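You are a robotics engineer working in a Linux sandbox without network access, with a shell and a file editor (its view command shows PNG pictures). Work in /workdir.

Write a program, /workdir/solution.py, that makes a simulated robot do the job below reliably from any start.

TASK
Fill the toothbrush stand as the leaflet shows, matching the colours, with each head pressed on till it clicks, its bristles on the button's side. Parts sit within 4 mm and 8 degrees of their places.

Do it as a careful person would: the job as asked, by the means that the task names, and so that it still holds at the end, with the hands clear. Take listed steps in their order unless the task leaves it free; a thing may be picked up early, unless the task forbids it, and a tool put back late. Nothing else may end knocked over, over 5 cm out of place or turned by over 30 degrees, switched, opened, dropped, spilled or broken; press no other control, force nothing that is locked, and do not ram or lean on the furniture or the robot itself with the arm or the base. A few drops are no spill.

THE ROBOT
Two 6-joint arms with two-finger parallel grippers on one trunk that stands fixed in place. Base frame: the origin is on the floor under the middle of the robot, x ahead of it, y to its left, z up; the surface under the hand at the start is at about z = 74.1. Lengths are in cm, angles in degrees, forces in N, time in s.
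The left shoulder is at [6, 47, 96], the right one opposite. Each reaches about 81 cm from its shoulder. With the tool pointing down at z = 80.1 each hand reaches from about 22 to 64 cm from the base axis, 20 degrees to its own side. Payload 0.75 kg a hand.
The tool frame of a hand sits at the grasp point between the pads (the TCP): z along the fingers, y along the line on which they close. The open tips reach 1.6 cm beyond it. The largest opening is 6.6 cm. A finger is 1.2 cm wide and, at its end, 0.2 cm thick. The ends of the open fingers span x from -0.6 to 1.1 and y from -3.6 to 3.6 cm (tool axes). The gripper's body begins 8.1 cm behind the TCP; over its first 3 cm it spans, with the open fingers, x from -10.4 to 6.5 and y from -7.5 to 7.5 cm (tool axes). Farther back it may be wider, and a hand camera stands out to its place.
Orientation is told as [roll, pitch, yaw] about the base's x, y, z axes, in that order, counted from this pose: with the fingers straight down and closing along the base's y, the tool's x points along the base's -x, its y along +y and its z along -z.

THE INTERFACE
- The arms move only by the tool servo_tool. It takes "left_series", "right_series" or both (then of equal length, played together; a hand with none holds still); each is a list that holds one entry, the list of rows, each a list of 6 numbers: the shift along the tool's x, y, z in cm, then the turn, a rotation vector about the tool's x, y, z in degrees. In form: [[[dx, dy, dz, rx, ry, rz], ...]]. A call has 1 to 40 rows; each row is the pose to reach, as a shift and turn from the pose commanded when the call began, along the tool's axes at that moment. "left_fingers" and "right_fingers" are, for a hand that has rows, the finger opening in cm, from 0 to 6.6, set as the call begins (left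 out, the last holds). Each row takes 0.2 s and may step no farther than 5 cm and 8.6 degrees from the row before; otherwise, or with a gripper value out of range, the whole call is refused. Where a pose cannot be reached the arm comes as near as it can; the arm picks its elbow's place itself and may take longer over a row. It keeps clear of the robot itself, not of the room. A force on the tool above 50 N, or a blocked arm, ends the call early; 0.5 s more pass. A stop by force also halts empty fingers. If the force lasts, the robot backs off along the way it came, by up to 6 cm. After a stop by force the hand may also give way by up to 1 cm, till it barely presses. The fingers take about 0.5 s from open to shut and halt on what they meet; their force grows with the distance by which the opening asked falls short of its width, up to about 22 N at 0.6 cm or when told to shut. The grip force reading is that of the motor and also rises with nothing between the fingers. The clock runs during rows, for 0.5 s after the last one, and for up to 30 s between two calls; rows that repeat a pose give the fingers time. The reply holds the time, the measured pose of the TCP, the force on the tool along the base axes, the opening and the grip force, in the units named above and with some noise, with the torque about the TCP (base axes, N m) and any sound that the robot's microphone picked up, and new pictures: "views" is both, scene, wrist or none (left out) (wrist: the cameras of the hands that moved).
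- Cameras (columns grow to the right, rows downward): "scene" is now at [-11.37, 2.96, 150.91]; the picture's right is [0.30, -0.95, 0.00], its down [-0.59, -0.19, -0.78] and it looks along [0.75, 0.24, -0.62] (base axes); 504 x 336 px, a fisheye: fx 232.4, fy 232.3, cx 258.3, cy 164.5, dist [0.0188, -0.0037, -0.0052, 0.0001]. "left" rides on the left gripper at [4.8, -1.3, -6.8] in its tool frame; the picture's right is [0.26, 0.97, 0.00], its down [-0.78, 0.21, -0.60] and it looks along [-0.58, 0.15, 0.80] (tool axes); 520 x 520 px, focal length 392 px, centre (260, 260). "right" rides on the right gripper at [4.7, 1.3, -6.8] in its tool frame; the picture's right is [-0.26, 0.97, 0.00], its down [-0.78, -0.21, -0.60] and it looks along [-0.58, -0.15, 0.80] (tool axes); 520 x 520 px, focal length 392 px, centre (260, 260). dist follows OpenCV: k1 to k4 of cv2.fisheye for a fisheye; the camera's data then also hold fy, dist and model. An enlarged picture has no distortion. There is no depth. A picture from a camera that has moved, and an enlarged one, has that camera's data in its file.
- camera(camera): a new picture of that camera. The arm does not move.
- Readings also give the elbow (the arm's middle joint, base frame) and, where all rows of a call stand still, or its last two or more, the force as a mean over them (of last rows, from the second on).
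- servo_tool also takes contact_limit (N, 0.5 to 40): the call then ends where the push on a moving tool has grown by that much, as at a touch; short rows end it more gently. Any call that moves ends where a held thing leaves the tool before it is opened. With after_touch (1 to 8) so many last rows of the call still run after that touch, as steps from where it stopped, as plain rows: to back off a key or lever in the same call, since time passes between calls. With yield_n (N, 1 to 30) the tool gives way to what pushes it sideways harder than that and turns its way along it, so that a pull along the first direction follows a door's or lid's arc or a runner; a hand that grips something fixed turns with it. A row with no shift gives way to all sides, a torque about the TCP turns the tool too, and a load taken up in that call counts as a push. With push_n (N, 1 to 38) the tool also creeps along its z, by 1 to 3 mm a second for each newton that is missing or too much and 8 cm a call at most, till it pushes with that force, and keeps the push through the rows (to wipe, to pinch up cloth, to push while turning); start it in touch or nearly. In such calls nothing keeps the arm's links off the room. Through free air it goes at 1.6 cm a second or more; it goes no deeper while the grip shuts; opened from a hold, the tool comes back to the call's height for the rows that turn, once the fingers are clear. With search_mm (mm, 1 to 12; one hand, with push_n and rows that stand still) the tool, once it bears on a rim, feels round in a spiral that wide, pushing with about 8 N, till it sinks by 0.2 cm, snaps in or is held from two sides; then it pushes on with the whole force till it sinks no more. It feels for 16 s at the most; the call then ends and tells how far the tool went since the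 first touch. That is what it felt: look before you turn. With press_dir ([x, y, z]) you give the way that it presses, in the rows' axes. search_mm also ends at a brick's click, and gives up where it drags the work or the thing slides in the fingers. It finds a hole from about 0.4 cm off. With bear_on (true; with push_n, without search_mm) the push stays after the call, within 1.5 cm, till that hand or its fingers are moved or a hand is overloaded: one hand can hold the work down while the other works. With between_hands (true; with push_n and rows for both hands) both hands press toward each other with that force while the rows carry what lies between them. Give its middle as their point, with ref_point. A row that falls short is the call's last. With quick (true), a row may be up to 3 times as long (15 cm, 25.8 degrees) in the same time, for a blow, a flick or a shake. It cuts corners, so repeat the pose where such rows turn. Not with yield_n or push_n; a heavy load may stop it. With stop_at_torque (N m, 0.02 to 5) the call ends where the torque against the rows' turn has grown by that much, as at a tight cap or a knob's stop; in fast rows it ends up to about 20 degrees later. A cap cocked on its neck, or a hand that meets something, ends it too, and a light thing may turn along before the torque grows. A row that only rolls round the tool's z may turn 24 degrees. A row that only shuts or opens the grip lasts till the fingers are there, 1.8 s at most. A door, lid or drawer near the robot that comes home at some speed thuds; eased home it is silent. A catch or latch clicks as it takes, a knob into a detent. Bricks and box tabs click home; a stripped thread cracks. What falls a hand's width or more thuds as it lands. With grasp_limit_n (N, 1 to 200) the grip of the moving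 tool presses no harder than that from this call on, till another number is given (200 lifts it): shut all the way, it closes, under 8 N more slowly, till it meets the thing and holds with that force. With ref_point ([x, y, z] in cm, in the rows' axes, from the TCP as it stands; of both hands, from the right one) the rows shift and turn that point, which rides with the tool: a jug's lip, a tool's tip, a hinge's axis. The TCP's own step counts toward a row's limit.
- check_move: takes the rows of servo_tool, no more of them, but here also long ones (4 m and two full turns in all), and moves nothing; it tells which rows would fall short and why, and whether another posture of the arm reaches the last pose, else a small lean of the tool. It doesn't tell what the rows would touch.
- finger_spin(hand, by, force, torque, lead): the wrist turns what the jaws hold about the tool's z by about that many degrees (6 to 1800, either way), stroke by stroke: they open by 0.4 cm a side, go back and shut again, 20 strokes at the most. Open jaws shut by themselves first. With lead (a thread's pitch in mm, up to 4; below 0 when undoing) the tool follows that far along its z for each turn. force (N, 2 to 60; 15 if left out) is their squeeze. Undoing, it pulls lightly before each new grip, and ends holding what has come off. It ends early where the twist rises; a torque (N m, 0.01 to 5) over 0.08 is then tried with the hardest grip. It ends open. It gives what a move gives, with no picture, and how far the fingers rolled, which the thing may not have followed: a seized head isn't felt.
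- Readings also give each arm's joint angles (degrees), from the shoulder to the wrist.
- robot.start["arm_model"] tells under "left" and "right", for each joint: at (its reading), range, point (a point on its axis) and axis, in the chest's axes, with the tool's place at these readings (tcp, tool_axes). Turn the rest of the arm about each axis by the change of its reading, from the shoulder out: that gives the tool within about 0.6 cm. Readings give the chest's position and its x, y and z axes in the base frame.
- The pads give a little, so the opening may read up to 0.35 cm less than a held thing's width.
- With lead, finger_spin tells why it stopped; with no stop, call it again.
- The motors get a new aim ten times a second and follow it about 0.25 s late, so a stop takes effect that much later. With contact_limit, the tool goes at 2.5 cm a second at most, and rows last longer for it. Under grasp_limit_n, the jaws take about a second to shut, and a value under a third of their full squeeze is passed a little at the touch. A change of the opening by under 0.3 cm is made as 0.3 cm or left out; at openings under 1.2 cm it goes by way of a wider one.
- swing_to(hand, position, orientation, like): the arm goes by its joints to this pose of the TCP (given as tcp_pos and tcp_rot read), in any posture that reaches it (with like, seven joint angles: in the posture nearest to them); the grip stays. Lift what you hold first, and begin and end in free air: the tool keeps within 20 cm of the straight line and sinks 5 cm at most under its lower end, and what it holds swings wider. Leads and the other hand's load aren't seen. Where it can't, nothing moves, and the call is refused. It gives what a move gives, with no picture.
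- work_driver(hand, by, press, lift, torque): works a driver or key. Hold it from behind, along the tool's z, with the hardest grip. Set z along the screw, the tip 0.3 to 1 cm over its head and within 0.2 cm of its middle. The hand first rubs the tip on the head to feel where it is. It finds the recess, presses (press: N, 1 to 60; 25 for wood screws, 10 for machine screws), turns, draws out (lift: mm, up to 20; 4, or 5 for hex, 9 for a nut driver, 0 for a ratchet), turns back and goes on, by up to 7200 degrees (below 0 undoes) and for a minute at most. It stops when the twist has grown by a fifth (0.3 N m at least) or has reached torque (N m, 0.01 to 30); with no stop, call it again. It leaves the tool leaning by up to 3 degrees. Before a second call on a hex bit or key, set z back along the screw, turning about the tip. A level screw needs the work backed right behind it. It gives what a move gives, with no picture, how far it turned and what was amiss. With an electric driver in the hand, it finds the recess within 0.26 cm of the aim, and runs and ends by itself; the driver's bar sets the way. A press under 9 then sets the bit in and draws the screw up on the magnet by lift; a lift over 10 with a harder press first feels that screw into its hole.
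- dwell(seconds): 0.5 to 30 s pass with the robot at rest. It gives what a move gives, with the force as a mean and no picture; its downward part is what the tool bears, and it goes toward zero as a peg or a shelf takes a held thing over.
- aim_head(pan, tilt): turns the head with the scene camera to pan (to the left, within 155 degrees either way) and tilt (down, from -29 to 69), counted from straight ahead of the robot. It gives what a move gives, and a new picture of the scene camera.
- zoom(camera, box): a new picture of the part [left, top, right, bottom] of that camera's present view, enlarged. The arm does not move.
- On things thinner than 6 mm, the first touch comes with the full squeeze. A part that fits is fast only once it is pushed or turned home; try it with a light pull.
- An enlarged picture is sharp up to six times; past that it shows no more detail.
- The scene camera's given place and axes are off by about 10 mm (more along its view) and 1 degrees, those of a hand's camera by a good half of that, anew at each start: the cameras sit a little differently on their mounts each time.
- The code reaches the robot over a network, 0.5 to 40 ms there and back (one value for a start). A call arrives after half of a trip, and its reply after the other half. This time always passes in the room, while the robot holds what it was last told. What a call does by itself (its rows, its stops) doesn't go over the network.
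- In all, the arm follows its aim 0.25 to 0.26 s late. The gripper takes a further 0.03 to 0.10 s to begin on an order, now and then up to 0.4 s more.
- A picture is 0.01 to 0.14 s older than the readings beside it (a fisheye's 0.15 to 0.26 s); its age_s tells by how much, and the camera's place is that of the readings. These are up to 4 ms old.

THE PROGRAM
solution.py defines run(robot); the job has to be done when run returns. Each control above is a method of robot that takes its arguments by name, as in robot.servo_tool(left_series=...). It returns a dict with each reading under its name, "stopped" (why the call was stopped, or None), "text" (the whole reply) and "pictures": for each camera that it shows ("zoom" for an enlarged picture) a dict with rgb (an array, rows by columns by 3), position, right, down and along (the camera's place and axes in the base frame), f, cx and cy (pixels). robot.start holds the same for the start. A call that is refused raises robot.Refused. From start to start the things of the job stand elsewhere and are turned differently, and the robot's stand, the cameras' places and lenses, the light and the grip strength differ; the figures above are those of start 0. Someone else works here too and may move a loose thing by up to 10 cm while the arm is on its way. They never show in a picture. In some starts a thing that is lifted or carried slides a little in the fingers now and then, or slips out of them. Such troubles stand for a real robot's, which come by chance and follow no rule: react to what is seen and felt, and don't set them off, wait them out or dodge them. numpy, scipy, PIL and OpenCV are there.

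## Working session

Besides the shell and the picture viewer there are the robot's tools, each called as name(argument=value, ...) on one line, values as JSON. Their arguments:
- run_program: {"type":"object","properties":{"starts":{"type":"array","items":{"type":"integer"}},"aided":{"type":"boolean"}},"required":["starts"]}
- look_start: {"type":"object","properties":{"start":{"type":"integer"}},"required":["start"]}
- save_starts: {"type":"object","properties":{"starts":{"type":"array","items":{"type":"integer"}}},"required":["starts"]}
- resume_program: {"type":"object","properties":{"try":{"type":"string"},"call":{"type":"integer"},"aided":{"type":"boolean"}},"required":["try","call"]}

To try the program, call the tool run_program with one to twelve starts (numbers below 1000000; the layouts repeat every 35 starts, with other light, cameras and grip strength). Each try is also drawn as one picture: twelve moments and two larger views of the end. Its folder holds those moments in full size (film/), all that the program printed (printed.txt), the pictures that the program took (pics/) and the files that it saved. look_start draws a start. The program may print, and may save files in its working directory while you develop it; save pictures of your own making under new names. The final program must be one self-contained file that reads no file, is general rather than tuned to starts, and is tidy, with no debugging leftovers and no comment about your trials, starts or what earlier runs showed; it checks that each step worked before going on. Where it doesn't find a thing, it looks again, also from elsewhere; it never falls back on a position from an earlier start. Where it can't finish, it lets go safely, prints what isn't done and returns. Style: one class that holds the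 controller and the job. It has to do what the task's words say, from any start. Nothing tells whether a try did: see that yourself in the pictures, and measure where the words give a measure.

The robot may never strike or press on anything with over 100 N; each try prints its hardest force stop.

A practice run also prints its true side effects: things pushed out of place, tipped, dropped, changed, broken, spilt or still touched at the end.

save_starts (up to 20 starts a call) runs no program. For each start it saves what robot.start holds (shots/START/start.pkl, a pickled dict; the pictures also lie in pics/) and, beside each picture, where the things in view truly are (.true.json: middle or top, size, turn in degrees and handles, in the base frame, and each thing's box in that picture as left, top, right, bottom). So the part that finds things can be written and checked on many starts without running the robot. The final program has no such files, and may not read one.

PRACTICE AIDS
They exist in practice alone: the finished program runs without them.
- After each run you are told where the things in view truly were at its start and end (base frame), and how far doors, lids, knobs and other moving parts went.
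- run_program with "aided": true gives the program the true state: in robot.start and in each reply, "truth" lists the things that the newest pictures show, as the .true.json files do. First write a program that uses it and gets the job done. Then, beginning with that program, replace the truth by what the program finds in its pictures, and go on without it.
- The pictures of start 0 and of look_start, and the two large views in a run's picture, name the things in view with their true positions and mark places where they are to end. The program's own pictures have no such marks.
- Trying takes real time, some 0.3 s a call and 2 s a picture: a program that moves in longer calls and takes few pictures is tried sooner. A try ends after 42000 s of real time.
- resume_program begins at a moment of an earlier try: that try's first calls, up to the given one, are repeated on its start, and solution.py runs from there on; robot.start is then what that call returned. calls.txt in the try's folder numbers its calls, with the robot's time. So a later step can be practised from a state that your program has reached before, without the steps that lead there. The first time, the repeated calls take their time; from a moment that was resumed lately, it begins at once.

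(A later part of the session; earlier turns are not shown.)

```bash
cd /workdir && cat src/d_motion.py src/e_look.py
```

```text
class StandFiller:
    """The controller and the job.  A step that doesn't work out raises RuntimeError."""

    def __init__(self, robot):
        self.robot = robot
        self.readings, self.clicked = dict(robot.start), False
        self.random = np.random.default_rng(1)
        self.arms = [self.new_arm('left', -1), self.new_arm('right', 1)]
        self.lens = robot.start['pictures']['scene']
        self.scene_mount, self.white = np.eye(4), {}
        self.stand, self.size = None, 1.0
        self.mat = self.mat_top = self.table_top = None
        self.screens, self.ground, self.unknown, self.parts = [], [], [], []

    def new_arm(self, name, sign):
        shoulder = shift(SHOULDER * (1, sign, 1))
        arm = Record(name=name, sign=sign, shoulder=shoulder, base=shoulder, offsets=np.zeros(6), mount=np.eye(4),
                     load=None, way_back=None, lens=self.robot.start['pictures'][name])
        self.lose_track(arm)
        arm.camera = inv(arm.command) @ camera_pose(arm.lens)
        return arm

    # ------------------------------------------------------------------------ moving

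    def call(self, control, **arguments):
        reply = getattr(self.robot, control)(**arguments)
        self.readings.update(reply)
        self.clicked |= any(line.startswith('heard') and ('snap' in line or 'click' in line) for line in reply['text'].splitlines())
        return reply

    def other(self, arm):
        return self.arms[arm is self.arms[0]]

    def read_pose(self, arm):
        """The tool's pose as the motors tell it."""
        roll, pitch, yaw = self.readings[f'{arm.name}_tcp_rot']
        return shift(self.readings[f'{arm.name}_tcp_pos']) @ turn(Z, yaw) @ turn(Y, pitch) @ turn(X, roll) @ turn(Y, 180)

    def joints(self, arm):
        return np.delete(self.readings[f'{arm.name}_joint angles'], 2).astype(float)

    def width(self, arm):
        return self.readings[f'{arm.name}_width']

    def told(self, arm, joints):
        """The pose that has to be commanded to get these joints."""
        return arm.shoulder @ links(arm.sign, joints)[2]

    def true(self, arm, joints):
        """The pose that the tool truly has at these joints."""
        return arm.base @ links(arm.sign, joints + arm.offsets)[2]

    def joints_for(self, arm, tool):
        return solve_joints(arm.sign, inv(arm.base) @ tool) - arm.offsets

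    def correction(self, arm, joints):
        return self.true(arm, joints) @ inv(self.told(arm, joints))

    def tool(self, arm):
        """Where the tool truly is."""
        return self.correction(arm, self.joints(arm)) @ self.read_pose(arm)

    def aim(self, arm):
        """Where the tool was sent."""
        return self.true(arm, arm.target)

    def drive(self, arm, path, opening=None, **options):
        """Sends the arm through the postures, one to a row."""
        commands = []
        for joints in path:
            arm.lead, arm.target = np.clip(arm.lead + 2 * (joints - arm.target), *JOINT_LEAD), joints
            commands.append(self.told(arm, joints + arm.lead))
        if opening is not None:
            options[f'{arm.name}_fingers'] = float(opening)
        for batch in np.array_split(commands, (len(commands) + 39) // 40):
            rows = [untwist(inv(arm.command) @ pose).tolist() for pose in batch]
            reply = self.call('servo_tool', **{f'{arm.name}_series': [rows]}, **options)
            arm.command = batch[-1]
            if reply['stopped'] or 'out of reach' in reply['text']:
                self.lose_track(arm)
                raise RuntimeError(f"the {arm.name} arm stopped early ({reply['stopped'] or 'out of reach'})")
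        return reply

    def lose_track(self, arm):
        """Notes that the commanded pose, from which rows count, is only known to be near the one read."""
        arm.command, arm.target, arm.lead, arm.adrift = self.read_pose(arm), self.joints(arm), np.zeros(6), True

    def anchor(self, arm):
        """Makes the commanded pose known again.  Only in free air."""
        if arm.adrift:
            self.lose_track(arm)
            position, orientation, angles = (list(map(float, self.readings[f'{arm.name}_{key}']))
                                             for key in ('tcp_pos', 'tcp_rot', 'joint angles'))
            self.call('swing_to', hand=arm.name, position=position, orientation=orientation, like=angles)
            arm.adrift = False

    def sweep(self, arm, stops, opening=None):
        """Goes by the joints through the stops."""
        path, here = [], arm.target
        for there in stops:
            tools = self.told(arm, np.linspace(here, there, 21))
            steps = np.array([untwist(inv(a) @ b) for a, b in zip(tools, tools[1:])])
            pace = max(norm(steps[:, :3], axis=1).max() / (3.2 if arm.load else 4.2), norm(steps[:, 3:], axis=1).max() / 7.5,
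                       np.abs(there - here).max() / 200)
            path += [*(here + eased(20 * pace + 1) * (there - here)), there]
            here = there
        self.drive(arm, path, opening)

    def glide(self, arm, *stops, pace=0.9):
        """Sends the tool along straight lines through the poses, by pace cm a row at most."""
        path, here = [], self.aim(arm)
        for there in stops:
            step = untwist(inv(here) @ there)
            path += [here @ twist(part) for part in eased(max(norm(step[:3]) / pace, norm(step[3:]) / 4)) * step]
            here = there
        return self.drive(arm, self.joints_for(arm, np.array(path + [here])))

    def creep(self, arm, goal, point=(0, 0, 0), pace=0.5):
        """Glides to a pose, making up for what a point that rides with the tool has so far fallen short."""
        miss = apply(self.aim(arm), point) - apply(self.tool(arm), point)
        return self.glide(arm, shift(miss) @ goal, pace=pace)

    def open_fingers(self, arm, opening):
        self.drive(arm, [arm.target] * 4, opening)

    def shut_fingers(self, arm, squeeze):
        self.drive(arm, [arm.target] * 8, 0, grasp_limit_n=squeeze)

    def arm_solids(self, arm, camera=True):
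        upper, fore, _ = (arm.base @ link for link in links(arm.sign, self.joints(arm) + arm.offsets))
        tool = self.tool(arm)
        solids = placed(HAND_BODY + HAND_CAMERA * camera, tool) + placed(LIMB, fore) + placed(LIMB, upper)
        for side, finger in zip((-1, 1), FINGERS):
            solids += placed(finger, tool @ shift(0, side * self.width(arm) / 2, 0))
        return solids

    def part_solids(self, but=()):
        return [s for part in self.parts if part.pose is not None and not any(part is p for p in but)
                for s in placed(part.shape.solids, part.pose)]

    def obstacles(self, arm, but=()):
        return (TRUNK + self.screens + self.ground + self.unknown + self.arm_solids(self.other(arm))
                + self.part_solids([arm.load, *but]))

    def clearance(self, arm, joints, balls, obstacles, limit):
        """The least room between the obstacles and the arm, with those balls on its tool, for each posture.

        The trunk counts once more where the motors take the tool to be, since the robot goes by that.
        """
        _, fore, tool = (arm.base @ link for link in links(arm.sign, joints + arm.offsets))
        centres = np.concatenate([apply(tool, balls[:, :3]), apply(fore, LIMB_BALLS[:, :3])], -2)
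        radii = np.r_[balls[:, 3], LIMB_BALLS[:, 3]]
        to_trunk = gap(TRUNK, apply(self.told(arm, joints), balls[:, :3]), balls[:, 3] + limit) - balls[:, 3]
        return np.minimum((gap(obstacles, centres, radii + limit) - radii).min(-1), to_trunk.min(-1))

    def route(self, arm, goal, opening):
        """Stops that lead from the present joints to the goal, clear of everything."""
        obstacles, balls = self.obstacles(arm), np.vstack([hand_balls(w) for w in {opening, self.width(arm)}])
        if arm.load:
            held = arm.load.shape.balls
            balls = np.vstack([balls, np.c_[apply(arm.hold, held[:, :3]), held[:, 3]]])
        ends = np.array([self.joints(arm), goal])
        tools = self.true(arm, ends)
        inward = unit((arm.base[:3, 3] - tools[:, :3, 3]) * (1, 1, 0))
        detours = np.vstack([self.joints_for(arm, shift(UP * up + inward * back) @ tools)
                             for up in (3, 6, 10, 15, 21, 28) for back in (0, 5, 12)])
        detours = np.vstack([detours, detours + self.random.normal(0, 6, detours.shape)])
        nodes = np.vstack([ends, detours[joint_room(detours) > 0]])
        end_room = self.clearance(arm, ends, balls, obstacles, 2.0) - 0.25

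        def length(a, b):
            return norm((nodes[a] - nodes[b]) * (1.1, 1.1, 0.8, 0.35, 0.4, 0.25))

        def free(a, b):
            path = np.linspace(nodes[a], nodes[b], int(length(a, b)) + 3)
            from_ends = norm(self.true(arm, path)[:, None, :3, 3] - tools[:, :3, 3], axis=2)
            needed = np.minimum((end_room + 0.2 * np.maximum(from_ends - 3, 0)).min(1), 1.7)
            return (self.clearance(arm, path, balls, obstacles, 2.0) >= needed).all()

        queue, reached = [(0.0, 0.0, [0])], set()
        while queue:
            _, cost, path = heapq.heappop(queue)
            if path[-1] in reached or (len(path) > 1 and not free(*path[-2:])):
                continue
            if path[-1] == 1:
                return nodes[path[1:]]
            reached.add(path[-1])
            for node in set(range(len(nodes))) - reached:
                so_far = cost + length(path[-1], node) + 8
                heapq.heappush(queue, (so_far + length(node, 1), so_far, path + [node]))
        raise RuntimeError(f'no clear way for the {arm.name} arm')

    def travel(self, arm, goal, opening=None):
        self.anchor(arm)
        self.sweep(arm, self.route(arm, goal, self.width(arm) if opening is None else opening), opening)

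    def park(self, arm):
        if np.abs(self.joints(arm) - arm.rest).max() > 3:
            self.travel(arm, arm.rest)
        if not arm.load and self.width(arm) < WIDEST - 0.4:
            self.open_fingers(arm, WIDEST)

    # ------------------------------------------------------------------------ looking

    def photo(self, arm=None, box=None):
        """A picture of an arm's camera, or of the scene camera, with its calibrated pose."""
        name = arm.name if arm else 'scene'
        reply = self.call('camera', camera=name) if box is None else self.call('zoom', camera=name, box=list(map(float, box)))
        picture = reply['pictures'][name if box is None else 'zoom']
        view = Record(rgb=np.array(picture['rgb'], np.uint8), f=picture['f'], told=camera_pose(picture), arm=arm,
                      centre=np.array([picture['cx'], picture['cy']]) - 0.5, joints=self.joints(arm) if arm else None,
                      robot=TRUNK + [s for a in self.arms for s in self.arm_solids(a, camera=a is not arm)])
        return self.develop(view)

    def develop(self, view):
        view.pose = self.view_pose(view)
        view.colours = blur(view.rgb, 0.6) / self.white.get(view.arm.name if view.arm else 'scene', 1)
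        return view

    def view_pose(self, view):
        if view.arm:
            return self.correction(view.arm, view.joints) @ view.told @ view.arm.mount
        return view.told @ self.scene_mount

    def zoom_box(self, arm, points):
        """The square in a camera's picture that takes in the points, or None if they are out of view."""
        lens = arm.lens if arm else self.lens
        pose = self.tool(arm) @ arm.camera @ arm.mount if arm else camera_pose(lens) @ self.scene_mount
        seen = apply(inv(pose), points)
        flat = seen[:, :2] / np.maximum(seen[:, 2:], 0.1)
        if lens.get('model') == 'fisheye':
            flat = cv2.fisheye.distortPoints(flat[None], np.eye(3), np.array(lens['dist'], float))[0]
        pixels, frame = flat * lens['f'] + (lens['cx'], lens['cy']), np.array(np.shape(lens['rgb'])[1::-1])
        low, high = np.clip(pixels.min(0), 0, frame), np.clip(pixels.max(0), 0, frame)
        if (high - low).min() < 2:
            return None
        half = np.clip((high - low).max(), frame.max() / 6, frame.min() - 1) / 2
        middle = np.clip((low + high) / 2, half + 0.1, frame - half - 0.1)
        return np.r_[middle - half, middle + half]

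    def panorama(self):
        """A sharp picture of the whole table, pieced together from enlargements of the scene camera."""
        middle, side = np.array([self.lens['cx'], self.lens['cy'] - 10]), np.shape(self.lens['rgb'])[1] / 6
        wide = self.photo(box=np.r_[middle - (1.8 * side, side), middle + (1.8 * side, side)])
        view = Record(**{**vars(wide), 'f': 1250.0, 'centre': np.array([920.0, 500.0])})
        frame = (1840, 880)

        def spread(tile, image):
            scale = view.f / tile.f
            return cv2.warpAffine(image.astype(np.float32), np.c_[scale * np.eye(2), view.centre - scale * tile.centre], frame)

        rough = spread(wide, wide.rgb)
        total, weights = rough * 1e-3, np.full(frame[::-1], 1e-3, np.float32)
        for place in grid((-1.3, -0.44, 0.44, 1.3), (-0.43, 0.43)):
            tile = self.photo(box=np.r_[middle + (place - 0.5) * side, middle + (place + 0.5) * side])
            rows, columns = (ramp(np.minimum(np.arange(n), np.arange(n)[::-1]), 2, 25) for n in tile.rgb.shape[:2])
            weight, image = spread(tile, np.outer(rows, columns)), spread(tile, tile.rgb)
            usable = (weight > 0.5) & (rough[..., 1] > 30) & (np.maximum(rough, image).max(2) < 235)
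            gain = rough[usable].sum() / image[usable].sum() if usable.any() else 1
            total += image * (gain * weight[..., None])
            weights += weight
        view.rgb = np.clip(total / weights[..., None] + 0.5, 0, 255).astype(np.uint8)
        return self.develop(view)

    def viewpoints(self, arm, point, distances, count=2500):
        """Clear postures in which the hand's camera shows the point above its fingers."""
        def draw(low, high):
            return self.random.uniform(low, high, count)

        cameras = (shift(point) @ turn(Z, draw(-180, 180)) @ turn(Y, draw(125, 178)) @ shift(0, 0, -draw(*distances))
                   @ turn(Z, draw(20, 160)) @ turn(X, -17))
        joints = self.joints_for(arm, cameras @ inv(arm.camera @ arm.mount))
        joints = joints[joint_room(joints) > 6]
        return joints[self.clearance(arm, joints, hand_balls(WIDEST), self.obstacles(arm), 2.5) > 2]

    def find_stand(self):
        """Folds the arms out of the view and finds the stand with the scene camera."""
        for arm in self.arms:
            joints = self.joints(arm)
            arm.rest = np.array([-15.0, -28, 112, 0, 75, 0])
            self.sweep(arm, [np.array([joints[0], -25, 100, 0, 100, joints[5]]), arm.rest], WIDEST)
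            self.anchor(arm)
        for pan, tilt in ((0, 52), (15, 48), (-15, 48)):
            self.lens = self.call('aim_head', pan=pan, tilt=tilt)['pictures']['scene']
            self.call('dwell', seconds=0.5)
            view = self.panorama()
            _, self.stand, self.size = match_stand(view, TABLE_HEIGHT + MAT_THICKNESS + STAND_HEIGHT)
            if self.sight_stand(view, 18):
                return view
        raise RuntimeError('the stand is not to be seen')

    def against_stand(self, pose):
        pose = inv(self.stand) @ pose
        pose[:3, 3] /= self.size
        return pose

    def sight_stand(self, view, reach):
        view.sight = sight_holes(view, self.against_stand(view.pose), reach)
        return view.sight is not None

    def calibrate(self, scene):
        """Finds the arms' joint offsets, the cameras' mounts and the stand's pose and size from many views."""
        stand, size, views = self.stand, self.size, [scene]
        arm_prior = [2, 2, 2, 3, 3, 3] + [0.2, 0.2, 0.2, 0.4, 0.4, 0.01] + [0.6, 0.6, 0.9, 0.4, 0.4, 0.4]
        prior = np.array([2, 2, 2, 3, 0.04] + [1, 1, 1.5, 1, 1, 1] + arm_prior * 2)

        def misfit(x):
            values = x * prior
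            self.stand, self.size = stand @ shift(values[:3]) @ turn(Z, values[3]), size * (1 + values[4])
            self.scene_mount = twist(values[5:11])
            for each, (offsets, base, mount) in zip(self.arms, values[11:].reshape(2, 3, 6)):
                each.offsets, each.base, each.mount = offsets, each.shoulder @ twist(base), twist(mount)
            return np.concatenate([x] + [v.sight.weight @ untwist(inv(v.sight.pose) @ self.against_stand(self.view_pose(v)))
                                         for v in views])

        self.unknown = placed([solid(grid((-80, 80), (-90, 90), (-20, 16))), solid(grid((9, 80), (-45, 45), (-20, 30)))], stand)
        estimate = np.zeros(len(prior))
        for arm in self.arms:
            options = self.viewpoints(arm, stand[:3, 3], (24, 38), 12000)
            options = options[(np.abs(options[:, [3, 5]]).max(1) < 95) & (options[:, 4] < 100)]
            weight, seen = np.array([2, 1.5, 1.5, 0.7, 1, 0.7]), 0
            for _ in range(3):
                tour = [options[self.random.integers(len(options))]]
                while len(tour) < 11 - seen:
                    tour.append(options[norm((options[:, None] - tour) * weight, axis=2).min(1).argmax()])
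                while tour:
                    self.travel(arm, tour.pop(norm(tour - self.joints(arm), axis=1).argmin()))
                    view = self.photo(arm)
                    if self.sight_stand(view, 75 if seen < 3 else 36):
                        views.append(view)
                        seen += 1
                        estimate = least_squares(misfit, estimate, max_nfev=3).x
                        misfit(estimate)
                if seen >= 9:
                    break
            else:
                raise RuntimeError(f'the {arm.name} camera does not make out the stand')
            aside = np.array([27, stand[Y, 3] / 3 - 44 * arm.sign, 109])
            toward = stand[:3, 3] - aside
            arm.rest = self.joints_for(arm, shift(aside) @ turn(Z, np.degrees(np.arctan2(toward[Y], toward[X]))) @ turn(Y, 140))
            self.park(arm)
        misfit(least_squares(misfit, estimate, loss='soft_l1', f_scale=3, max_nfev=12).x)
        mat = self.on_stand(grid((-8.5, -10), range(-12, 13), [-STAND_HEIGHT]))
        for arm in (None, *self.arms):
            places = [(v, project(v, mat, self.view_pose(v))) for v in views if v.arm is arm]
            rgb = np.vstack([sample(blur(v.rgb, 2), pixels)[in_frame(v, pixels, 0)] for v, pixels in places]) + 1
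            self.white[arm.name if arm else 'scene'] = np.float32(np.median(rgb / rgb.mean(1, keepdims=True), 0) / MAT_COLOUR)
        return [self.develop(view) for view in views]

    def on_stand(self, points):
        """Where points lie that are given against the stand of unit size."""
        return apply(self.stand, self.size * np.asarray(points, float))

    def find_furniture(self, scene, views):
        """Enters the stand, the mat, the table and the leaflet as things to keep clear of."""
        xs, ys = np.arange(-25, 15, 0.1), np.arange(-44, 44, 0.1)
        rgb = sample(scene.colours, project(scene, self.on_stand(grid(xs, ys, [-STAND_HEIGHT]))).reshape(len(xs), len(ys), 2))
        change = np.log((blur(rgb, 1) + 5) / (np.median(rgb[np.abs(xs + 9) < 1][:, np.abs(ys) < 15], (0, 1)) + 5))
        mat = (change.mean(2) < 0.45) & (np.ptp(change, axis=2) < 0.16)
        front, back = xs[list(middle_run(mat[:, np.abs(np.abs(ys) - 23) < 8].mean(1) > 0.3, np.searchsorted(xs, -9)))]
        right, left = ys[list(middle_run((mat[(xs > front) & (xs < back)].mean(0) > 0.2) | (np.abs(ys) < 25), len(ys) // 2))]
        self.mat = np.array([[front, right], [max(back, STAND_X[1]), left]])
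        self.mat_top = self.stand[Z, 3] - self.size * STAND_HEIGHT
        self.table_top = self.mat_top - self.size * MAT_THICKNESS
        corners = grid(np.add(STAND_X, (1.5, -1.5)), np.add(STAND_Y, (1.5, -1.5)), (-STAND_HEIGHT, 0))
        self.screens = [solid(*self.on_stand(corners + 1.5 * turn(Z, np.arange(0, 360, 30))[:, None, :3, 0])), self.find_leaflet(views)]
        self.ground = [solid(self.on_stand(grid(*self.mat.T, (-5, -STAND_HEIGHT)))),
                       solid(grid((0, 150), (-120, 120), (50, self.table_top)))]

    def find_leaflet(self, views):
        """A solid for the leaflet on its board: the steep plane behind the stand that bears the most print."""
        points = apply(inv(self.stand), feature_points(views))
        points = points[(np.abs(points - (28, 0, 16)) < (22, 55, 18)).all(1)]
        best = np.zeros(len(points), bool)
        for a, b, c in self.random.choice(points, (300, 3)) if len(points) else ():
            normal = unit(np.cross(b - a, c - a))
            close = np.abs((points - a) @ normal) < 0.25
            if abs(normal[X]) > 0.5 and close.sum() > best.sum():
                best = close
        if best.sum() < 40:
            return placed([solid(grid((14, 40), (-18, 18), (-5, 28)))], self.stand)[0]
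        points = points[best]
        normal = np.linalg.svd(points - points.mean(0), full_matrices=False)[2][2]
        along = unit(np.cross(UP, normal))
        upward = np.cross(normal, along)
        places = np.sort((points - points.mean(0)) @ along)
        first, last = middle_run(np.r_[places[4:] - places[:-4] < 3], len(places) // 2)
        heights = np.array([-5, max(np.percentile(points[:, Z], 99) + 3, 24)]) - points[:, Z].mean()
        face = points.mean(0) + grid((places[first] - 1.5, places[last + 4] + 1.5), heights / upward[Z]) @ [along, upward]
        return placed([solid(face, face * (1, 1, 0) + (3, 0, -5))], self.stand)[0]

    def survey(self, views, spots, count):
        """More pictures from each hand, chosen to show the spots that the views so far show least."""
        solids, taken = self.screens + self.part_solids(), []

        def shown(view, blockers):
            eye = view.pose[:3, 3]
            return (in_frame(view, project(view, spots), 25) & ~hidden(blockers, eye, spots, 0)) * ramp(norm(spots - eye, axis=1), 75, 35)

        seen = sum(shown(view, view.robot + solids) for view in views)
        fingers = [s for side, finger in zip((-1, 1), FINGERS) for s in placed(finger, shift(0, side * WIDEST / 2, 0))]
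        for arm in self.arms:
            for _ in range(count):
                need = 0.45 ** seen * (1.2 - ramp(arm.sign * spots[:, Y], -10, 10))
                options = np.vstack([self.viewpoints(arm, spot, (30, 46), 500)[:8]
                                     for spot in self.random.choice(spots, 25, p=need / need.sum())])
                gains = [shown(Record(pose=tool @ arm.camera, f=arm.lens['f'], centre=(arm.lens['cx'], arm.lens['cy']),
                                      rgb=arm.lens['rgb']), placed(fingers, tool) + solids) for tool in self.true(arm, options)]
                if gains:
                    best = np.argmax(np.array(gains) @ need)
                    self.travel(arm, options[best], WIDEST)
                    taken.append(self.photo(arm))
                    seen = seen + gains[best]
            self.park(arm)
        return taken
```

```bash
cd /workdir && cat src/g_plan.py src/h_handle.py
```

```text
    # ------------------------------------------------------------------------ planning

    def seated(self, hole, kind=None):
        """The parts, of that kind if one is given, that sit in or over a hole."""
        return [p for p in self.parts if p.done and p.hole == hole and kind in (None, p.kind)]

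    def seat(self, kind, hole):
        """Where a kind of part belongs at a hole, and how far it has to be let down to get there."""
        if kind in SEATS:
            height, top = self.size * np.array(SEATS[kind])
            return Record(pose=self.seated(hole, 'handle')[0].pose @ shift(0, 0, height), depth=top - height, hole=hole)
        pose = self.stand @ shift(self.size * np.r_[HOLES[hole, :2], -HOLE_DEPTH])
        return Record(pose=pose, depth=self.size * HOLE_DEPTH, hole=hole)

    def free_spots(self, part):
        """Places on the mat where a part can be stood for a while, or laid if it doesn't stand now."""
        border, others = part.shape.radius / self.size + 1, self.screens + self.part_solids([part])
        cells = grid(*(np.arange(low + border, high - border) for low, high in self.mat.T), [-STAND_HEIGHT])
        room = gap(others, self.on_stand(cells) + [[0.5 * UP], [2 * UP]], 9).min(0)
        inside = self.size * np.abs(cells[:, None, :2] - self.mat).min((1, 2))

        def spread_out(room, count):
            while room.max() > 1.3 and count:
                cell, count = cells[room.argmax()], count - 1
                room[norm(cells - cell, axis=1) < 5.5] = 0
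                yield self.stand @ shift(self.size * cell)

        poses = list(spread_out(room - part.shape.radius, 24))
        if not self.stands(part):
            lying = lowered(part.shape, turn(Z, HEADINGS[::3]) @ turn(Y, 90) @ shift(0, 0, -part.shape.height / 2))
            poses += [pose for spot in spread_out(np.minimum(room, inside + 1) - part.shape.height / 2, 2) for pose in spot @ lying]
        return [Record(pose=pose, depth=0.0, hole=None, left=0.0) for pose in poses]

    def stands(self, part):
        return angle_between(part.pose[:3, 2], UP) < 50

    def opening_for(self, part):
        return min(self.size * GRIPS[part.kind][0], WIDEST)

    def grips(self, part):
        """Poses of the tool against a part, by style, tilt and heading, and what speaks against each."""
        styles = np.array(GRIPS[part.kind][2])
        tilts = np.arange(0, 80, 7.5) if self.stands(part) else np.r_[-120:-44:15, 45:130:7.5]
        rank, tilt, heading = np.meshgrid(np.arange(len(styles)), tilts + 2.9 * part.failures % 7.5, HEADINGS, indexing='ij')
        tips, pad_x, pad_z = np.moveaxis(styles[rank], -1, 0)
        poses = turn(Z, heading) @ turn(Y, 180 - tilt) @ shift(-pad_x, 0, -pad_z)
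        poses = shift(0, 0, self.size * tips - apply(poses, grid(TIP_SPAN, [0], [FINGERTIP]))[..., Z].min(-1)) @ poses
        body = hand_balls(0)[FINGER_BALLS:]
        room = (gap(part.shape.solids, apply(poses, body[:, :3]), body[:, 3] + 1) - body[:, 3]).min(-1)
        on_button = (part.kind == 'handle') & (np.abs(np.sin(np.radians(heading))) > 0.75) & ((rank == 1) | (np.abs(tilt) < 30))
        return poses, np.where((room < 0.3) | on_button, np.inf, 0.3 * rank + ((np.abs(tilt) - 35) / 50) ** 2 + (tilt < 0))

    def way_out(self, part, grip):
        """How far the tool has to back off from a grip for its fingers to be clear of the part."""
        tip, way = apply(grip, FINGERTIP * UP), -grip[..., :3, 2]
        by_top = (part.shape.height + 0.6 - tip[..., Z]) / np.maximum(way[..., Z], 0.01)
        by_side = (part.shape.radius + 0.6 + norm(tip[..., :2], axis=-1)) / np.maximum(norm(way[..., :2], axis=-1), 0.01)
        return np.minimum(by_top, by_side) + 1.5

    def effort(self, arm, part, place, grips, least_room=0.25):
        """How awkward it is to take or leave a part at a place with each grip; infinite where it can't be done."""
        tools = (place.pose @ grips).reshape(-1, 4, 4)
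        back = self.way_out(part, grips).ravel()
        path = [tools @ shift(0, 0, -share * back) for share in (0, 0.5, 1)]
        path += [shift(share * (place.depth + LIFT) * UP) @ tools for share in (0.5, 1)]
        joints = self.joints_for(arm, np.stack(path, 1))
        slack, effort = joint_room(joints).min(1), np.full(len(tools), np.inf)
        joints, reached = joints[slack > 0], slack > 0
        if reached.any():
            balls, beneath = hand_balls(self.opening_for(part)), [p for p in self.seated(place.hole) if p is not part]
            firm = self.ground + self.screens[:1] + [s for p in beneath for s in placed(p.shape.solids, p.pose)]
            loose = TRUNK + self.screens[1:] + self.arm_solids(self.other(arm)) + self.part_solids([part, *beneath])
            room = np.min([self.clearance(arm, joints, balls, loose, 2.0),
                           self.clearance(arm, joints, balls[FINGER_BALLS:], firm, 2.0),
                           8 * self.clearance(arm, joints, balls[:FINGER_BALLS], firm, 0.25)], (0, 2))
            cramp = 1.5 * ramp(slack[reached], 16, 0) ** 2 + 0.5 * ((joints[:, 0, [3, 5]] / 100) ** 2).sum(1)
            effort[reached] = np.where(room > least_room, cramp + 4 * ramp(room, 1.8, 0.25) ** 3, np.inf)
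        return effort.reshape(grips.shape[:-2])

    def place_of(self, part):
        return Record(pose=part.pose, depth=part.place.depth, hole=part.place.hole)

    def pick_costs(self, part):
        """What it costs to take a part from where it is, by arm and grip."""
        grips, drawback = self.grips(part)
        return np.array([drawback + self.effort(arm, part, self.place_of(part), grips) for arm in self.arms])

    def plan(self, part, seat=None, away_from=None):
        """The first move on the easiest way of a part to its seat, or else to a spot away from some points.

        Gives the arm, its grip, the cost of the whole way and the places where the part may be set
        down, each with the cost that is left from there for each heading of the part.
        """
        grips, drawback = self.grips(part)
        places = self.free_spots(part)
        for place in places:
            aside = away_from is not None and norm(away_from - place.pose[:3, 3], axis=1).min() > 12
            place.left = np.full(len(HEADINGS), 0.0 if aside else np.inf)
        if seat:
            seat.left = np.where(HEADINGS % KEYED.get(part.kind, 15) == 0, 0, np.inf)
            places.append(seat)
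        if not places:
            return Record(cost=np.inf)
        efforts = np.array([[self.effort(arm, part, place, grips) for arm in self.arms] for place in places])
        efforts = np.stack([np.roll(efforts, -n, -1) for n in range(len(HEADINGS))], 1).reshape(len(places), len(HEADINGS), -1)
        drawback, left = np.tile(drawback.ravel(), 2), np.array([place.left for place in places])
        on_mat = np.array([place.hole is None for place in places])
        for _ in range(4):
            in_hand = (efforts + left[..., None]).min((0, 1))
            left[on_mat] = np.minimum(left, REGRIP + (efforts + drawback + in_hand).min(2))[on_mat]
        for place, costs in zip(places, left):
            place.left = costs
        total = in_hand + self.pick_costs(part).ravel()
        arm, *index = np.unravel_index(total.argmin(), (2, *grips.shape[:3]))
        return Record(cost=total.min(), part=part, arm=self.arms[arm], grip=grips[tuple(index)], places=places)

    def destination(self, arm, places):
        """The best of the places for the part as it now lies in the fingers, turned to its best heading."""
        grips = turn(Z, HEADINGS) @ inv(arm.hold)
        costs = np.array([place.left + self.effort(arm, arm.load, place, grips) for place in places])
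        if not np.isfinite(costs.min()):
            raise RuntimeError(f'no place within reach for the {arm.load.name}')
        n, heading = np.unravel_index(costs.argmin(), costs.shape)
        place, heading = places[n], HEADINGS[heading]
        return Record(pose=place.pose @ turn(Z, heading), heading=heading, depth=place.depth, hole=place.hole)

    # ------------------------------------------------------------------------ taking and setting down

    def close_ups(self, part, below=1.0):
        """Enlarged pictures of a part and of what is below it, from every camera that has it in view."""
        sides = (part.shape.radius + 1.5) * np.array([-1, 1])
        points = apply(part.pose, grid(sides, sides, (-below, part.shape.height + 1)))
        boxes = [(arm, self.zoom_box(arm, points)) for arm in (None, *self.arms)]
        return [self.photo(arm, box) for arm, box in boxes if box is not None]

    def measure(self, part, views, freedom=1.0, pivot=None):
        """The best fit of a part near where it is taken to be, or None if the views don't show it there."""
        near, wide = freedom * np.array([[0.2, 0.2, 0.2, 2.5, 2.5, 5], [0.6, 0.6, 0.6, 10, 10, 10]])
        best = self.fit(part, part.pose, views, near, pivot)
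        for _ in range(3):
            fit = self.fit(part, self.fit(part, best.pose, views, wide, pivot).pose, views, near, pivot)
            if fit.quality < best.quality + 0.03:
                break
            best = fit
        return best if best.quality > 0.15 else None

    def confirm(self, part):
        """Takes a close look at a loose part."""
        fit = self.measure(part, self.close_ups(part))
        part.pose = fit.pose if fit else None
        if not fit:
            raise RuntimeError(f'the {part.name} is not where it was')

    def holds(self, arm):
        least, most = self.size * np.array(GRIPS[arm.load.kind][1])
        return least < self.width(arm) < most

    def inspect(self, arm, place=None):
        """Measures how the part lies in the fingers, and where the handle stands that it is to go on."""
        part = arm.load
        if not self.holds(arm):
            raise RuntimeError(f'the {part.name} is not in the fingers')
        onto = self.seated(place.hole, 'handle') if place and part.kind in SEATS else []
        hold, pivot = between_pads(arm.hold)
        part.pose = self.tool(arm) @ hold
        views = self.close_ups(part, place.depth + 15 if onto else 1.0)
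        fit = self.measure(part, views, np.array([1, 0.02, 1, 0.2, 1, 1]), pivot)
        if not fit:
            raise RuntimeError(f'the {part.name} is not to be made out in the fingers')
        part.pose, arm.hold = fit.pose, inv(self.tool(arm)) @ fit.pose
        for handle in onto:
            handle.pose = self.fit(handle, handle.pose, views, (0.07, 0.07, 0.04, 0.3, 0.3, 2), np.eye(4)).pose
            place.pose = self.seat(part.kind, place.hole).pose @ turn(Z, place.heading)

    def pick(self, arm, part, grip):
        back = self.way_out(part, grip)
        self.travel(arm, self.joints_for(arm, part.pose @ grip @ shift(0, 0, -back)), self.opening_for(part))
        for short in (1.0, 0.0):
            self.confirm(part)
            if not np.isfinite(self.effort(arm, part, self.place_of(part), grip, least_room=-0.7)):
                raise RuntimeError(f'the {part.name} needs another grip')
            arm.way_back = part.pose @ grip @ shift(0, 0, -back)
            self.creep(arm, part.pose @ grip @ shift(0, 0, -short))
        self.shut_fingers(arm, SQUEEZE.get(part.kind, 200))
        arm.load, arm.hold = part, inv(self.tool(arm)) @ part.pose
        if not self.holds(arm):
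            raise RuntimeError(f'the fingers missed the {part.name}')
        arm.way_back = None
        self.glide(arm, shift((part.place.depth + LIFT) * UP) @ self.aim(arm), pace=0.6)
        part.place = LOOSE
        self.inspect(arm)

    def foot(self, arm):
        return (self.tool(arm) @ arm.hold)[:3, 3]

    def above(self, place, part, height):
        """A part's pose on its way down to a place.  A cover gives the bristles room as it passes them."""
        aside = 0.3 * ramp(height, 0.5 * place.depth, 0.85 * place.depth) if part.kind == 'cover' and place.depth else 0
        return shift(height * UP) @ place.pose @ shift(apply(turn(Z, -place.heading), (-aside, 0, 0)))

    def line_up(self, arm, place):
        """Brings the held part exactly over its place.  The joints stick, so each try comes from above anew."""
        goal = self.above(place, arm.load, place.depth + HOVER)
        aim, sideways = goal @ inv(arm.hold), 0.4 * unit(np.cross(UP, goal[:3, 3] - arm.base[:3, 3]))
        for attempt in range(7 if place.depth else 2):
            self.glide(arm, shift((LIFT - HOVER) * UP + sideways) @ aim, aim, pace=0.6)
            miss = goal[:3, 3] - self.foot(arm)
            if norm(miss[:2]) < (0.05 + 0.01 * attempt if place.depth else 0.5) and abs(miss[Z]) < 0.3:
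                return
            aim = shift(miss * (1 if attempt < 2 else 0.7)) @ aim

    def lower(self, arm, place):
        """Lets the held part down step by step, keeping it over its place.  Tells whether it got there."""
        part, self.clicked = arm.load, False
        pressed = part.kind == 'head' and place.hole is not None
        level = place.pose[Z, 3] + self.aim(arm)[Z, 3] - self.foot(arm)[Z]
        for height in np.linspace(place.depth + HOVER, 0.2 if pressed else -0.15, int(place.depth / 1.1) + 3)[1:]:
            miss = (self.above(place, part, height)[:3, 3] - self.foot(arm)).clip(-0.3, 0.3)
            self.glide(arm, shift(*0.7 * miss[:2], level + height - self.aim(arm)[Z, 3]) @ self.aim(arm), pace=0.4)
            if self.foot(arm)[Z] - place.pose[Z, 3] > height + 0.9:
                return False
        return self.press_home(arm, place, level) if pressed else True

    def press_home(self, arm, place, level):
        """Presses a head straight down till it clicks, then eases off to the level at which the hand rests."""
        eased_off, straight = shift((level - 0.2 - self.aim(arm)[Z, 3]) * UP) @ self.aim(arm), place.pose @ inv(arm.hold)
        for _ in range(20):
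            if self.clicked or self.readings[f'{arm.name}_force'][Z] > 42:
                break
            tool = self.tool(arm)
            bent = self.joints_for(arm, shift((tool[Z, 3] - straight[Z, 3]) * UP) @ straight) - self.joints_for(arm, tool)
            self.glide(arm, shift(-0.4 * UP) @ self.true(arm, arm.target + 0.7 * bent))
        self.glide(arm, eased_off, pace=0.5)
        return self.clicked

    def release(self, arm):
        """Opens the fingers and draws them back from the part."""
        part = arm.load
        part.pose, arm.load = self.tool(arm) @ arm.hold, None
        self.open_fingers(arm, self.opening_for(part))
        self.glide(arm, shift(0.3 * UP) @ self.aim(arm) @ shift(0, 0, -self.way_out(part, inv(arm.hold))), pace=0.7)

    def put(self, arm, place):
        part = arm.load
        self.travel(arm, self.joints_for(arm, self.above(place, part, place.depth + LIFT) @ inv(arm.hold)))
        for _ in range(4):
            self.inspect(arm, place)
            arm.way_back = self.above(place, part, place.depth + LIFT) @ inv(arm.hold)
            self.line_up(arm, place)
            if self.lower(arm, place):
                break
            self.glide(arm, arm.way_back)
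        else:
            raise RuntimeError(f'the {part.name} does not go into its place')
        self.release(arm)
        arm.way_back, part.place = None, place
        self.confirm(part)
        if place.hole is not None:
            part.hole, part.done = place.hole, self.sits_right(part, place)
            if not part.done:
                raise RuntimeError(f'the {part.name} does not sit right')

    def sits_right(self, part, place):
        off = inv(place.pose) @ part.pose
        turned = norm(untwist(off)[3:]) if part.kind in KEYED else angle_between(off[:3, 2], UP)
        return norm(off[:3, 3]) < 0.32 and turned < 6.5
```

```bash
cd /workdir && cat src/i_job.py src/z_dev.py src/zz_full.py src/zz_stuck.py
```

```text
    # ------------------------------------------------------------------------ the job

    def get_ready(self):
        """Calibrates, and finds the furniture and the parts."""
        views = self.calibrate(self.find_stand())
        self.find_furniture(views[0], views[1:])
        self.list_parts(views)
        views += [self.photo(arm) for arm in self.arms]
        self.search(views + self.survey(views, self.table_spots(), 3))
        self.unknown = []

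    def table_spots(self):
        return grid(np.arange(20, 76, 4), np.arange(-48, 49, 4), [self.stand[Z, 3] + 1])

    def search(self, views):
        """Looks for the parts whose place isn't known, in these views and then from elsewhere."""
        self.detect_missing(views)
        for _ in range(2):
            if any(part.pose is None for part in self.parts):
                views = views + self.survey(views, self.table_spots(), 2)
                self.detect_missing(views)

    def review(self):
        """Checks that the loose parts are still where they were, and finds those that aren't."""
        views = [self.panorama()] + [self.photo(arm) for arm in self.arms]
        for part in self.parts:
            if part.pose is not None and not part.done:
                fit = self.fit(part, part.pose, views, (.1, .1, .1, 1, 1, 2))
                if fit.seen > 0.6 and fit.edges * fit.colours < 0.12:
                    part.pose = None
        if any(part.pose is None for part in self.parts):
            self.search(views + self.survey(views, self.table_spots(), 2))

    def open_seats(self, kinds):
        """The kinds and holes of a step that are still to be filled; inner holes come first."""
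        holes = {'floss': [5], 'timer': [6], 'mug': [7], 'tube': [4]}
        return [(kind, hole) for kind in kinds for hole in holes.get(kind, (1, 2, 0, 3)) if not self.seated(hole, kind)]

    def next_move(self, seats):
        """The easiest move toward filling one of the seats, or one that clears the way for that."""
        best, wanted = Record(cost=np.inf), []
        for kind, hole in seats:
            for part in self.parts:
                if (part.kind == kind and part.hole in (None, hole) and part.pose is not None and not part.done
                        and part.failures < 6 and best.cost > 1.5):
                    wanted.append((part, self.seat(kind, hole)))
                    best = min(best, self.plan(*wanted[-1]), key=lambda move: move.cost)
        if np.isfinite(best.cost):
            return best
        return next(filter(None, itertools.starmap(self.make_way, wanted)), None)

    def make_way(self, part, seat):
        """A move that sets aside the loose part which most hinders this one."""
        points = np.array([apply(part.pose, UP * part.shape.height / 2), seat.pose[:3, 3]])

        def distance(other):
            return norm(points - apply(other.pose, UP * other.shape.height / 2), axis=1).min()

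        def without(other):
            pose, other.pose = other.pose, None
            cost = self.pick_costs(part).min()
            other.pose = pose
            return min(cost, 20) + distance(other) / 10

        near = [p for p in self.parts if p is not part and p.pose is not None and not p.done and distance(p) < 20]
        moves = (self.plan(other, away_from=points) for other in sorted(near, key=without))
        return next((move for move in moves if np.isfinite(move.cost)), None)

    def carry(self, move):
        """Makes one move; whatever comes of it, the hand ends empty and parked."""
        arm, part = move.arm, move.part
        try:
            self.pick(arm, part, move.grip)
            self.put(arm, self.destination(arm, move.places))
        except RuntimeError as trouble:
            print(f'Trying again: {trouble}.')
            part.failures += 1
            self.recover(arm)
        self.park(arm)
        self.review()

    def recover(self, arm):
        """Draws the hand back after a mishap, and stands on the mat what it still holds."""
        if arm.load and not self.holds(arm):
            part, arm.load = arm.load, None
            part.pose = None
            self.open_fingers(arm, self.opening_for(part))
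        if arm.way_back is not None:
            self.glide(arm, arm.way_back)
            arm.way_back = None
        if arm.load:
            self.put(arm, self.destination(arm, self.free_spots(arm.load)))

    def fill(self):
        for kinds in STEPS:
            while self.open_seats(kinds):
                move = self.next_move(self.open_seats(kinds))
                if move is None:
                    raise RuntimeError('no way is left to go on')
                self.carry(move)


import pickle, time, traceback, os
np.set_printoptions(precision=2, suppress=True, linewidth=200)
class Dev(StandFiller):
    def __init__(s, robot):
        if robot.start['time_s']>0: robot.start['pictures']={k:dict(right=(1,0,0),down=(0,1,0),along=(0,0,1),position=(0,0,0)) for k in('left','right','scene')}
        super().__init__(robot); s.log = []; s.store = []; s.t0=time.time(); s.out=open('dev.txt','w'); s.tr=[]
        s.rec('start', {}, robot.start)
    def say(s,*a): print('#%d %.0fs'%(len(s.log)-1,s.readings['time_s']),*a,file=s.out,flush=True)
    def rec(s, name, kw, r):
        d = {k: v for k, v in r.items() if k != 'pictures'}
        d['pictures'] = {k: {a: b for a, b in v.items() if a != 'rgb'} for k, v in r.get('pictures', {}).items()}
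        s.log.append((name, kw, d, time.time()))
        if name not in ('zoom','camera'): s.tr=[]
        s.tr+=r.get('truth') or []
    def call(s, control, **kw):
        r = super().call(control, **kw); s.rec(control, kw, r)
        extra = [t for t in r['text'].split('\n') if not t.startswith(('time_s', 'left_', 'right_', 'chest', 'head ', 'stops so far', 'left joints', 'right joints'))]
        if extra and control not in ('zoom', 'camera','aim_head'): s.say(control, extra)
        return r
    def photo(s, arm=None, box=None):
        v = super().photo(arm, box); v.n = len(s.log) - 1; return v
    def panorama(s):
        v = super().panorama(); v.file = 'pano%d.jpg' % v.n; cv2.imwrite(v.file, v.rgb[..., ::-1],[1,97,cv2.IMWRITE_JPEG_SAMPLING_FACTOR,cv2.IMWRITE_JPEG_SAMPLING_FACTOR_444]); return v
    def slim(s, v):
        if not hasattr(v,'slim'): v.slim=Record(**{k: (x.name if k == 'arm' and x else x) for k, x in vars(v).items() if k in ('f','centre','pose','told','joints','robot','arm','n','file','sight')})
        return v.slim
    def save(s): pickle.dump(s.log, open('log.pkl', 'wb')); pickle.dump(s.store, open('store.pkl', 'wb'))
    def state(s):
        d={k:v for k,v in vars(s).items() if k not in ('robot','log','store','t0','out','tr','cur','arms','parts','readings')}
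        d['arms']=[{k:(next(i for i,p in enumerate(s.parts) if p is v) if k=='load' and v else v) for k,v in vars(a).items()} for a in s.arms]
        d['parts']=[{k:v for k,v in vars(p).items() if k!='shape'} for p in s.parts]; d['readings']={k:v for k,v in s.readings.items() if k not in('pictures','truth')}
        return d
    def keep(s,what,views=(),**more): s.store.append(Record(what=what,n=len(s.log)-1,state=s.state(),views=[s.slim(v) for v in views],truth=list(s.tr),**more))
    def index(s,part): return next(i for i,p in enumerate(s.parts) if p is part)
    def fmt(s,P): return '%s tilt %.1f yaw %.0f'%(P[:3,3],angle_between(P[:3,2],UP),np.degrees(np.arctan2(P[1,0],P[0,0])))
    def measure(s,part,views,*a):
        s.keep('measure',views,part=s.index(part),args=a); f=s.store[-1].fit=super().measure(part,views,*a)
        s.say('  measure',part.name,len(views),*(('d',untwist(inv(part.pose)@f.pose),'e%.2f c%.2f s%.1f'%(f.edges,f.colours,f.seen)) if f else ('NONE',)))
        return f
    def detect_missing(s,views):
        s.keep('detect',views); m=[p for p in s.parts if p.pose is None]; super().detect_missing(views)
        s.say('detect',len(views),'views:','; '.join('%s %s'%(p.name,'MISSING' if p.pose is None else s.fmt(p.pose) if len(m)<9 else '') for p in m if len(m)<9 or p.pose is None))
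    def carry(s,m):
        s.keep('carry'); s.cur=m.part; s.say('CARRY',m.part.name,m.arm.name,'cost %.1f'%m.cost,'grip h%.1f tilt %.0f'%(m.grip[2,3],angle_between(-m.grip[:3,2],UP)),'from',s.fmt(m.part.pose)); super().carry(m)
    def recover(s,arm): s.say('TROUBLE',traceback.format_exc().split('\n')[-2]); super().recover(arm)
    def glide(s,arm,*stops,**kw):
        r=super().glide(arm,*stops,**kw); who=traceback.extract_stack()[-2].name
        if who in('line_up','lower','press_home'):
            P=s.tool(arm)@arm.hold; s.say('   ',who,P[:3,3]-s.place.pose[:3,3],untwist(inv(s.place.pose)@P)[3:].round(1),r[arm.name+'_force'])
        return r
    def creep(s,arm,goal,*a,**k):
        r=super().creep(arm,goal,*a,**k); s.say('    creep',untwist(inv(goal)@s.tool(arm)),r[arm.name+'_force']); return r
    def shut_fingers(s,arm,f):
        if s.cur.kind=='ring': f=int(np.random.default_rng(len(s.log)).choice([6,12,200]))
        super().shut_fingers(arm,f); s.say('  width %.2f'%(s.width(arm)/s.size),f,s.readings[arm.name+'_gripper_force'])
    def put(s,arm,place): s.place=place; s.keep('put'); s.say(' put',place.hole,s.fmt(place.pose)); super().put(arm,place)
    def sits_right(s,part,place):
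        ok=super().sits_right(part,place); s.say(' SITS',part.name,ok,untwist(inv(place.pose)@part.pose)); return ok

def restore(s,d):
    vars(s).update({k:v for k,v in d.items() if k not in('arms','parts','readings')}); s.readings=dict(d['readings']); shapes={}
    for p in d['parts']:
        if (p['kind'],p['tint']) not in shapes: shapes[p['kind'],p['tint']]=make_shape(p['kind'],p['tint'],s.size)
    s.parts=[Record(**p,shape=shapes[p['kind'],p['tint']]) for p in d['parts']]
    for a,b in zip(s.arms,d['arms']):
        vars(a).update(b); a.load=None if a.load is None else s.parts[a.load]
    return s

def run(robot):
    d = Job(robot)
    try: d.work()
    except BaseException: d.say(traceback.format_exc()); print(traceback.format_exc()[-300:])
    finally: d.keep('end'); d.say('cpu %.0f real %.0f'%(time.process_time(),time.time()-d.t0)); d.save()

class Job(Dev):
    def resume(s,d,what,n):
        r0=dict(s.readings); restore(s,[e for e in pickle.load(open('/workdir/runs/%s/store.pkl'%d,'rb')) if e.what==what and e.n==n][0].state); s.readings.update(r0)
    def work(s):
        s.get_ready(); s.fill()
    def work(s):
        s.resume('018_start9','put',691)
        arm=s.arms[0]
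        def rep(t): r=s.readings; print(t,s.foot(arm),r['left_force'],r['left_wrist_torque'],s.width(arm),s.joints(arm)-arm.target-arm.lead)
        rep('start')
        s.photo(s.arms[1]); s.photo(arm); s.photo()
        for a in s.arms: s.photo(a,s.zoom_box(a,s.foot(arm)+grid((-2,2),(-2,2),(-1,2))))
        s.call('dwell',seconds=5); rep('dwell')
        s.glide(arm,shift(-1.2*UP)@s.aim(arm)); rep('down')
        s.glide(arm,shift(2*UP)@s.aim(arm)); rep('up')
        s.glide(arm,shift(-2*UP)@s.aim(arm)); rep('down')
        s.drive(arm,[arm.target]*8,0,grasp_limit_n=8); rep('soft')
        s.glide(arm,shift(2*UP)@s.aim(arm)); rep('up')
```

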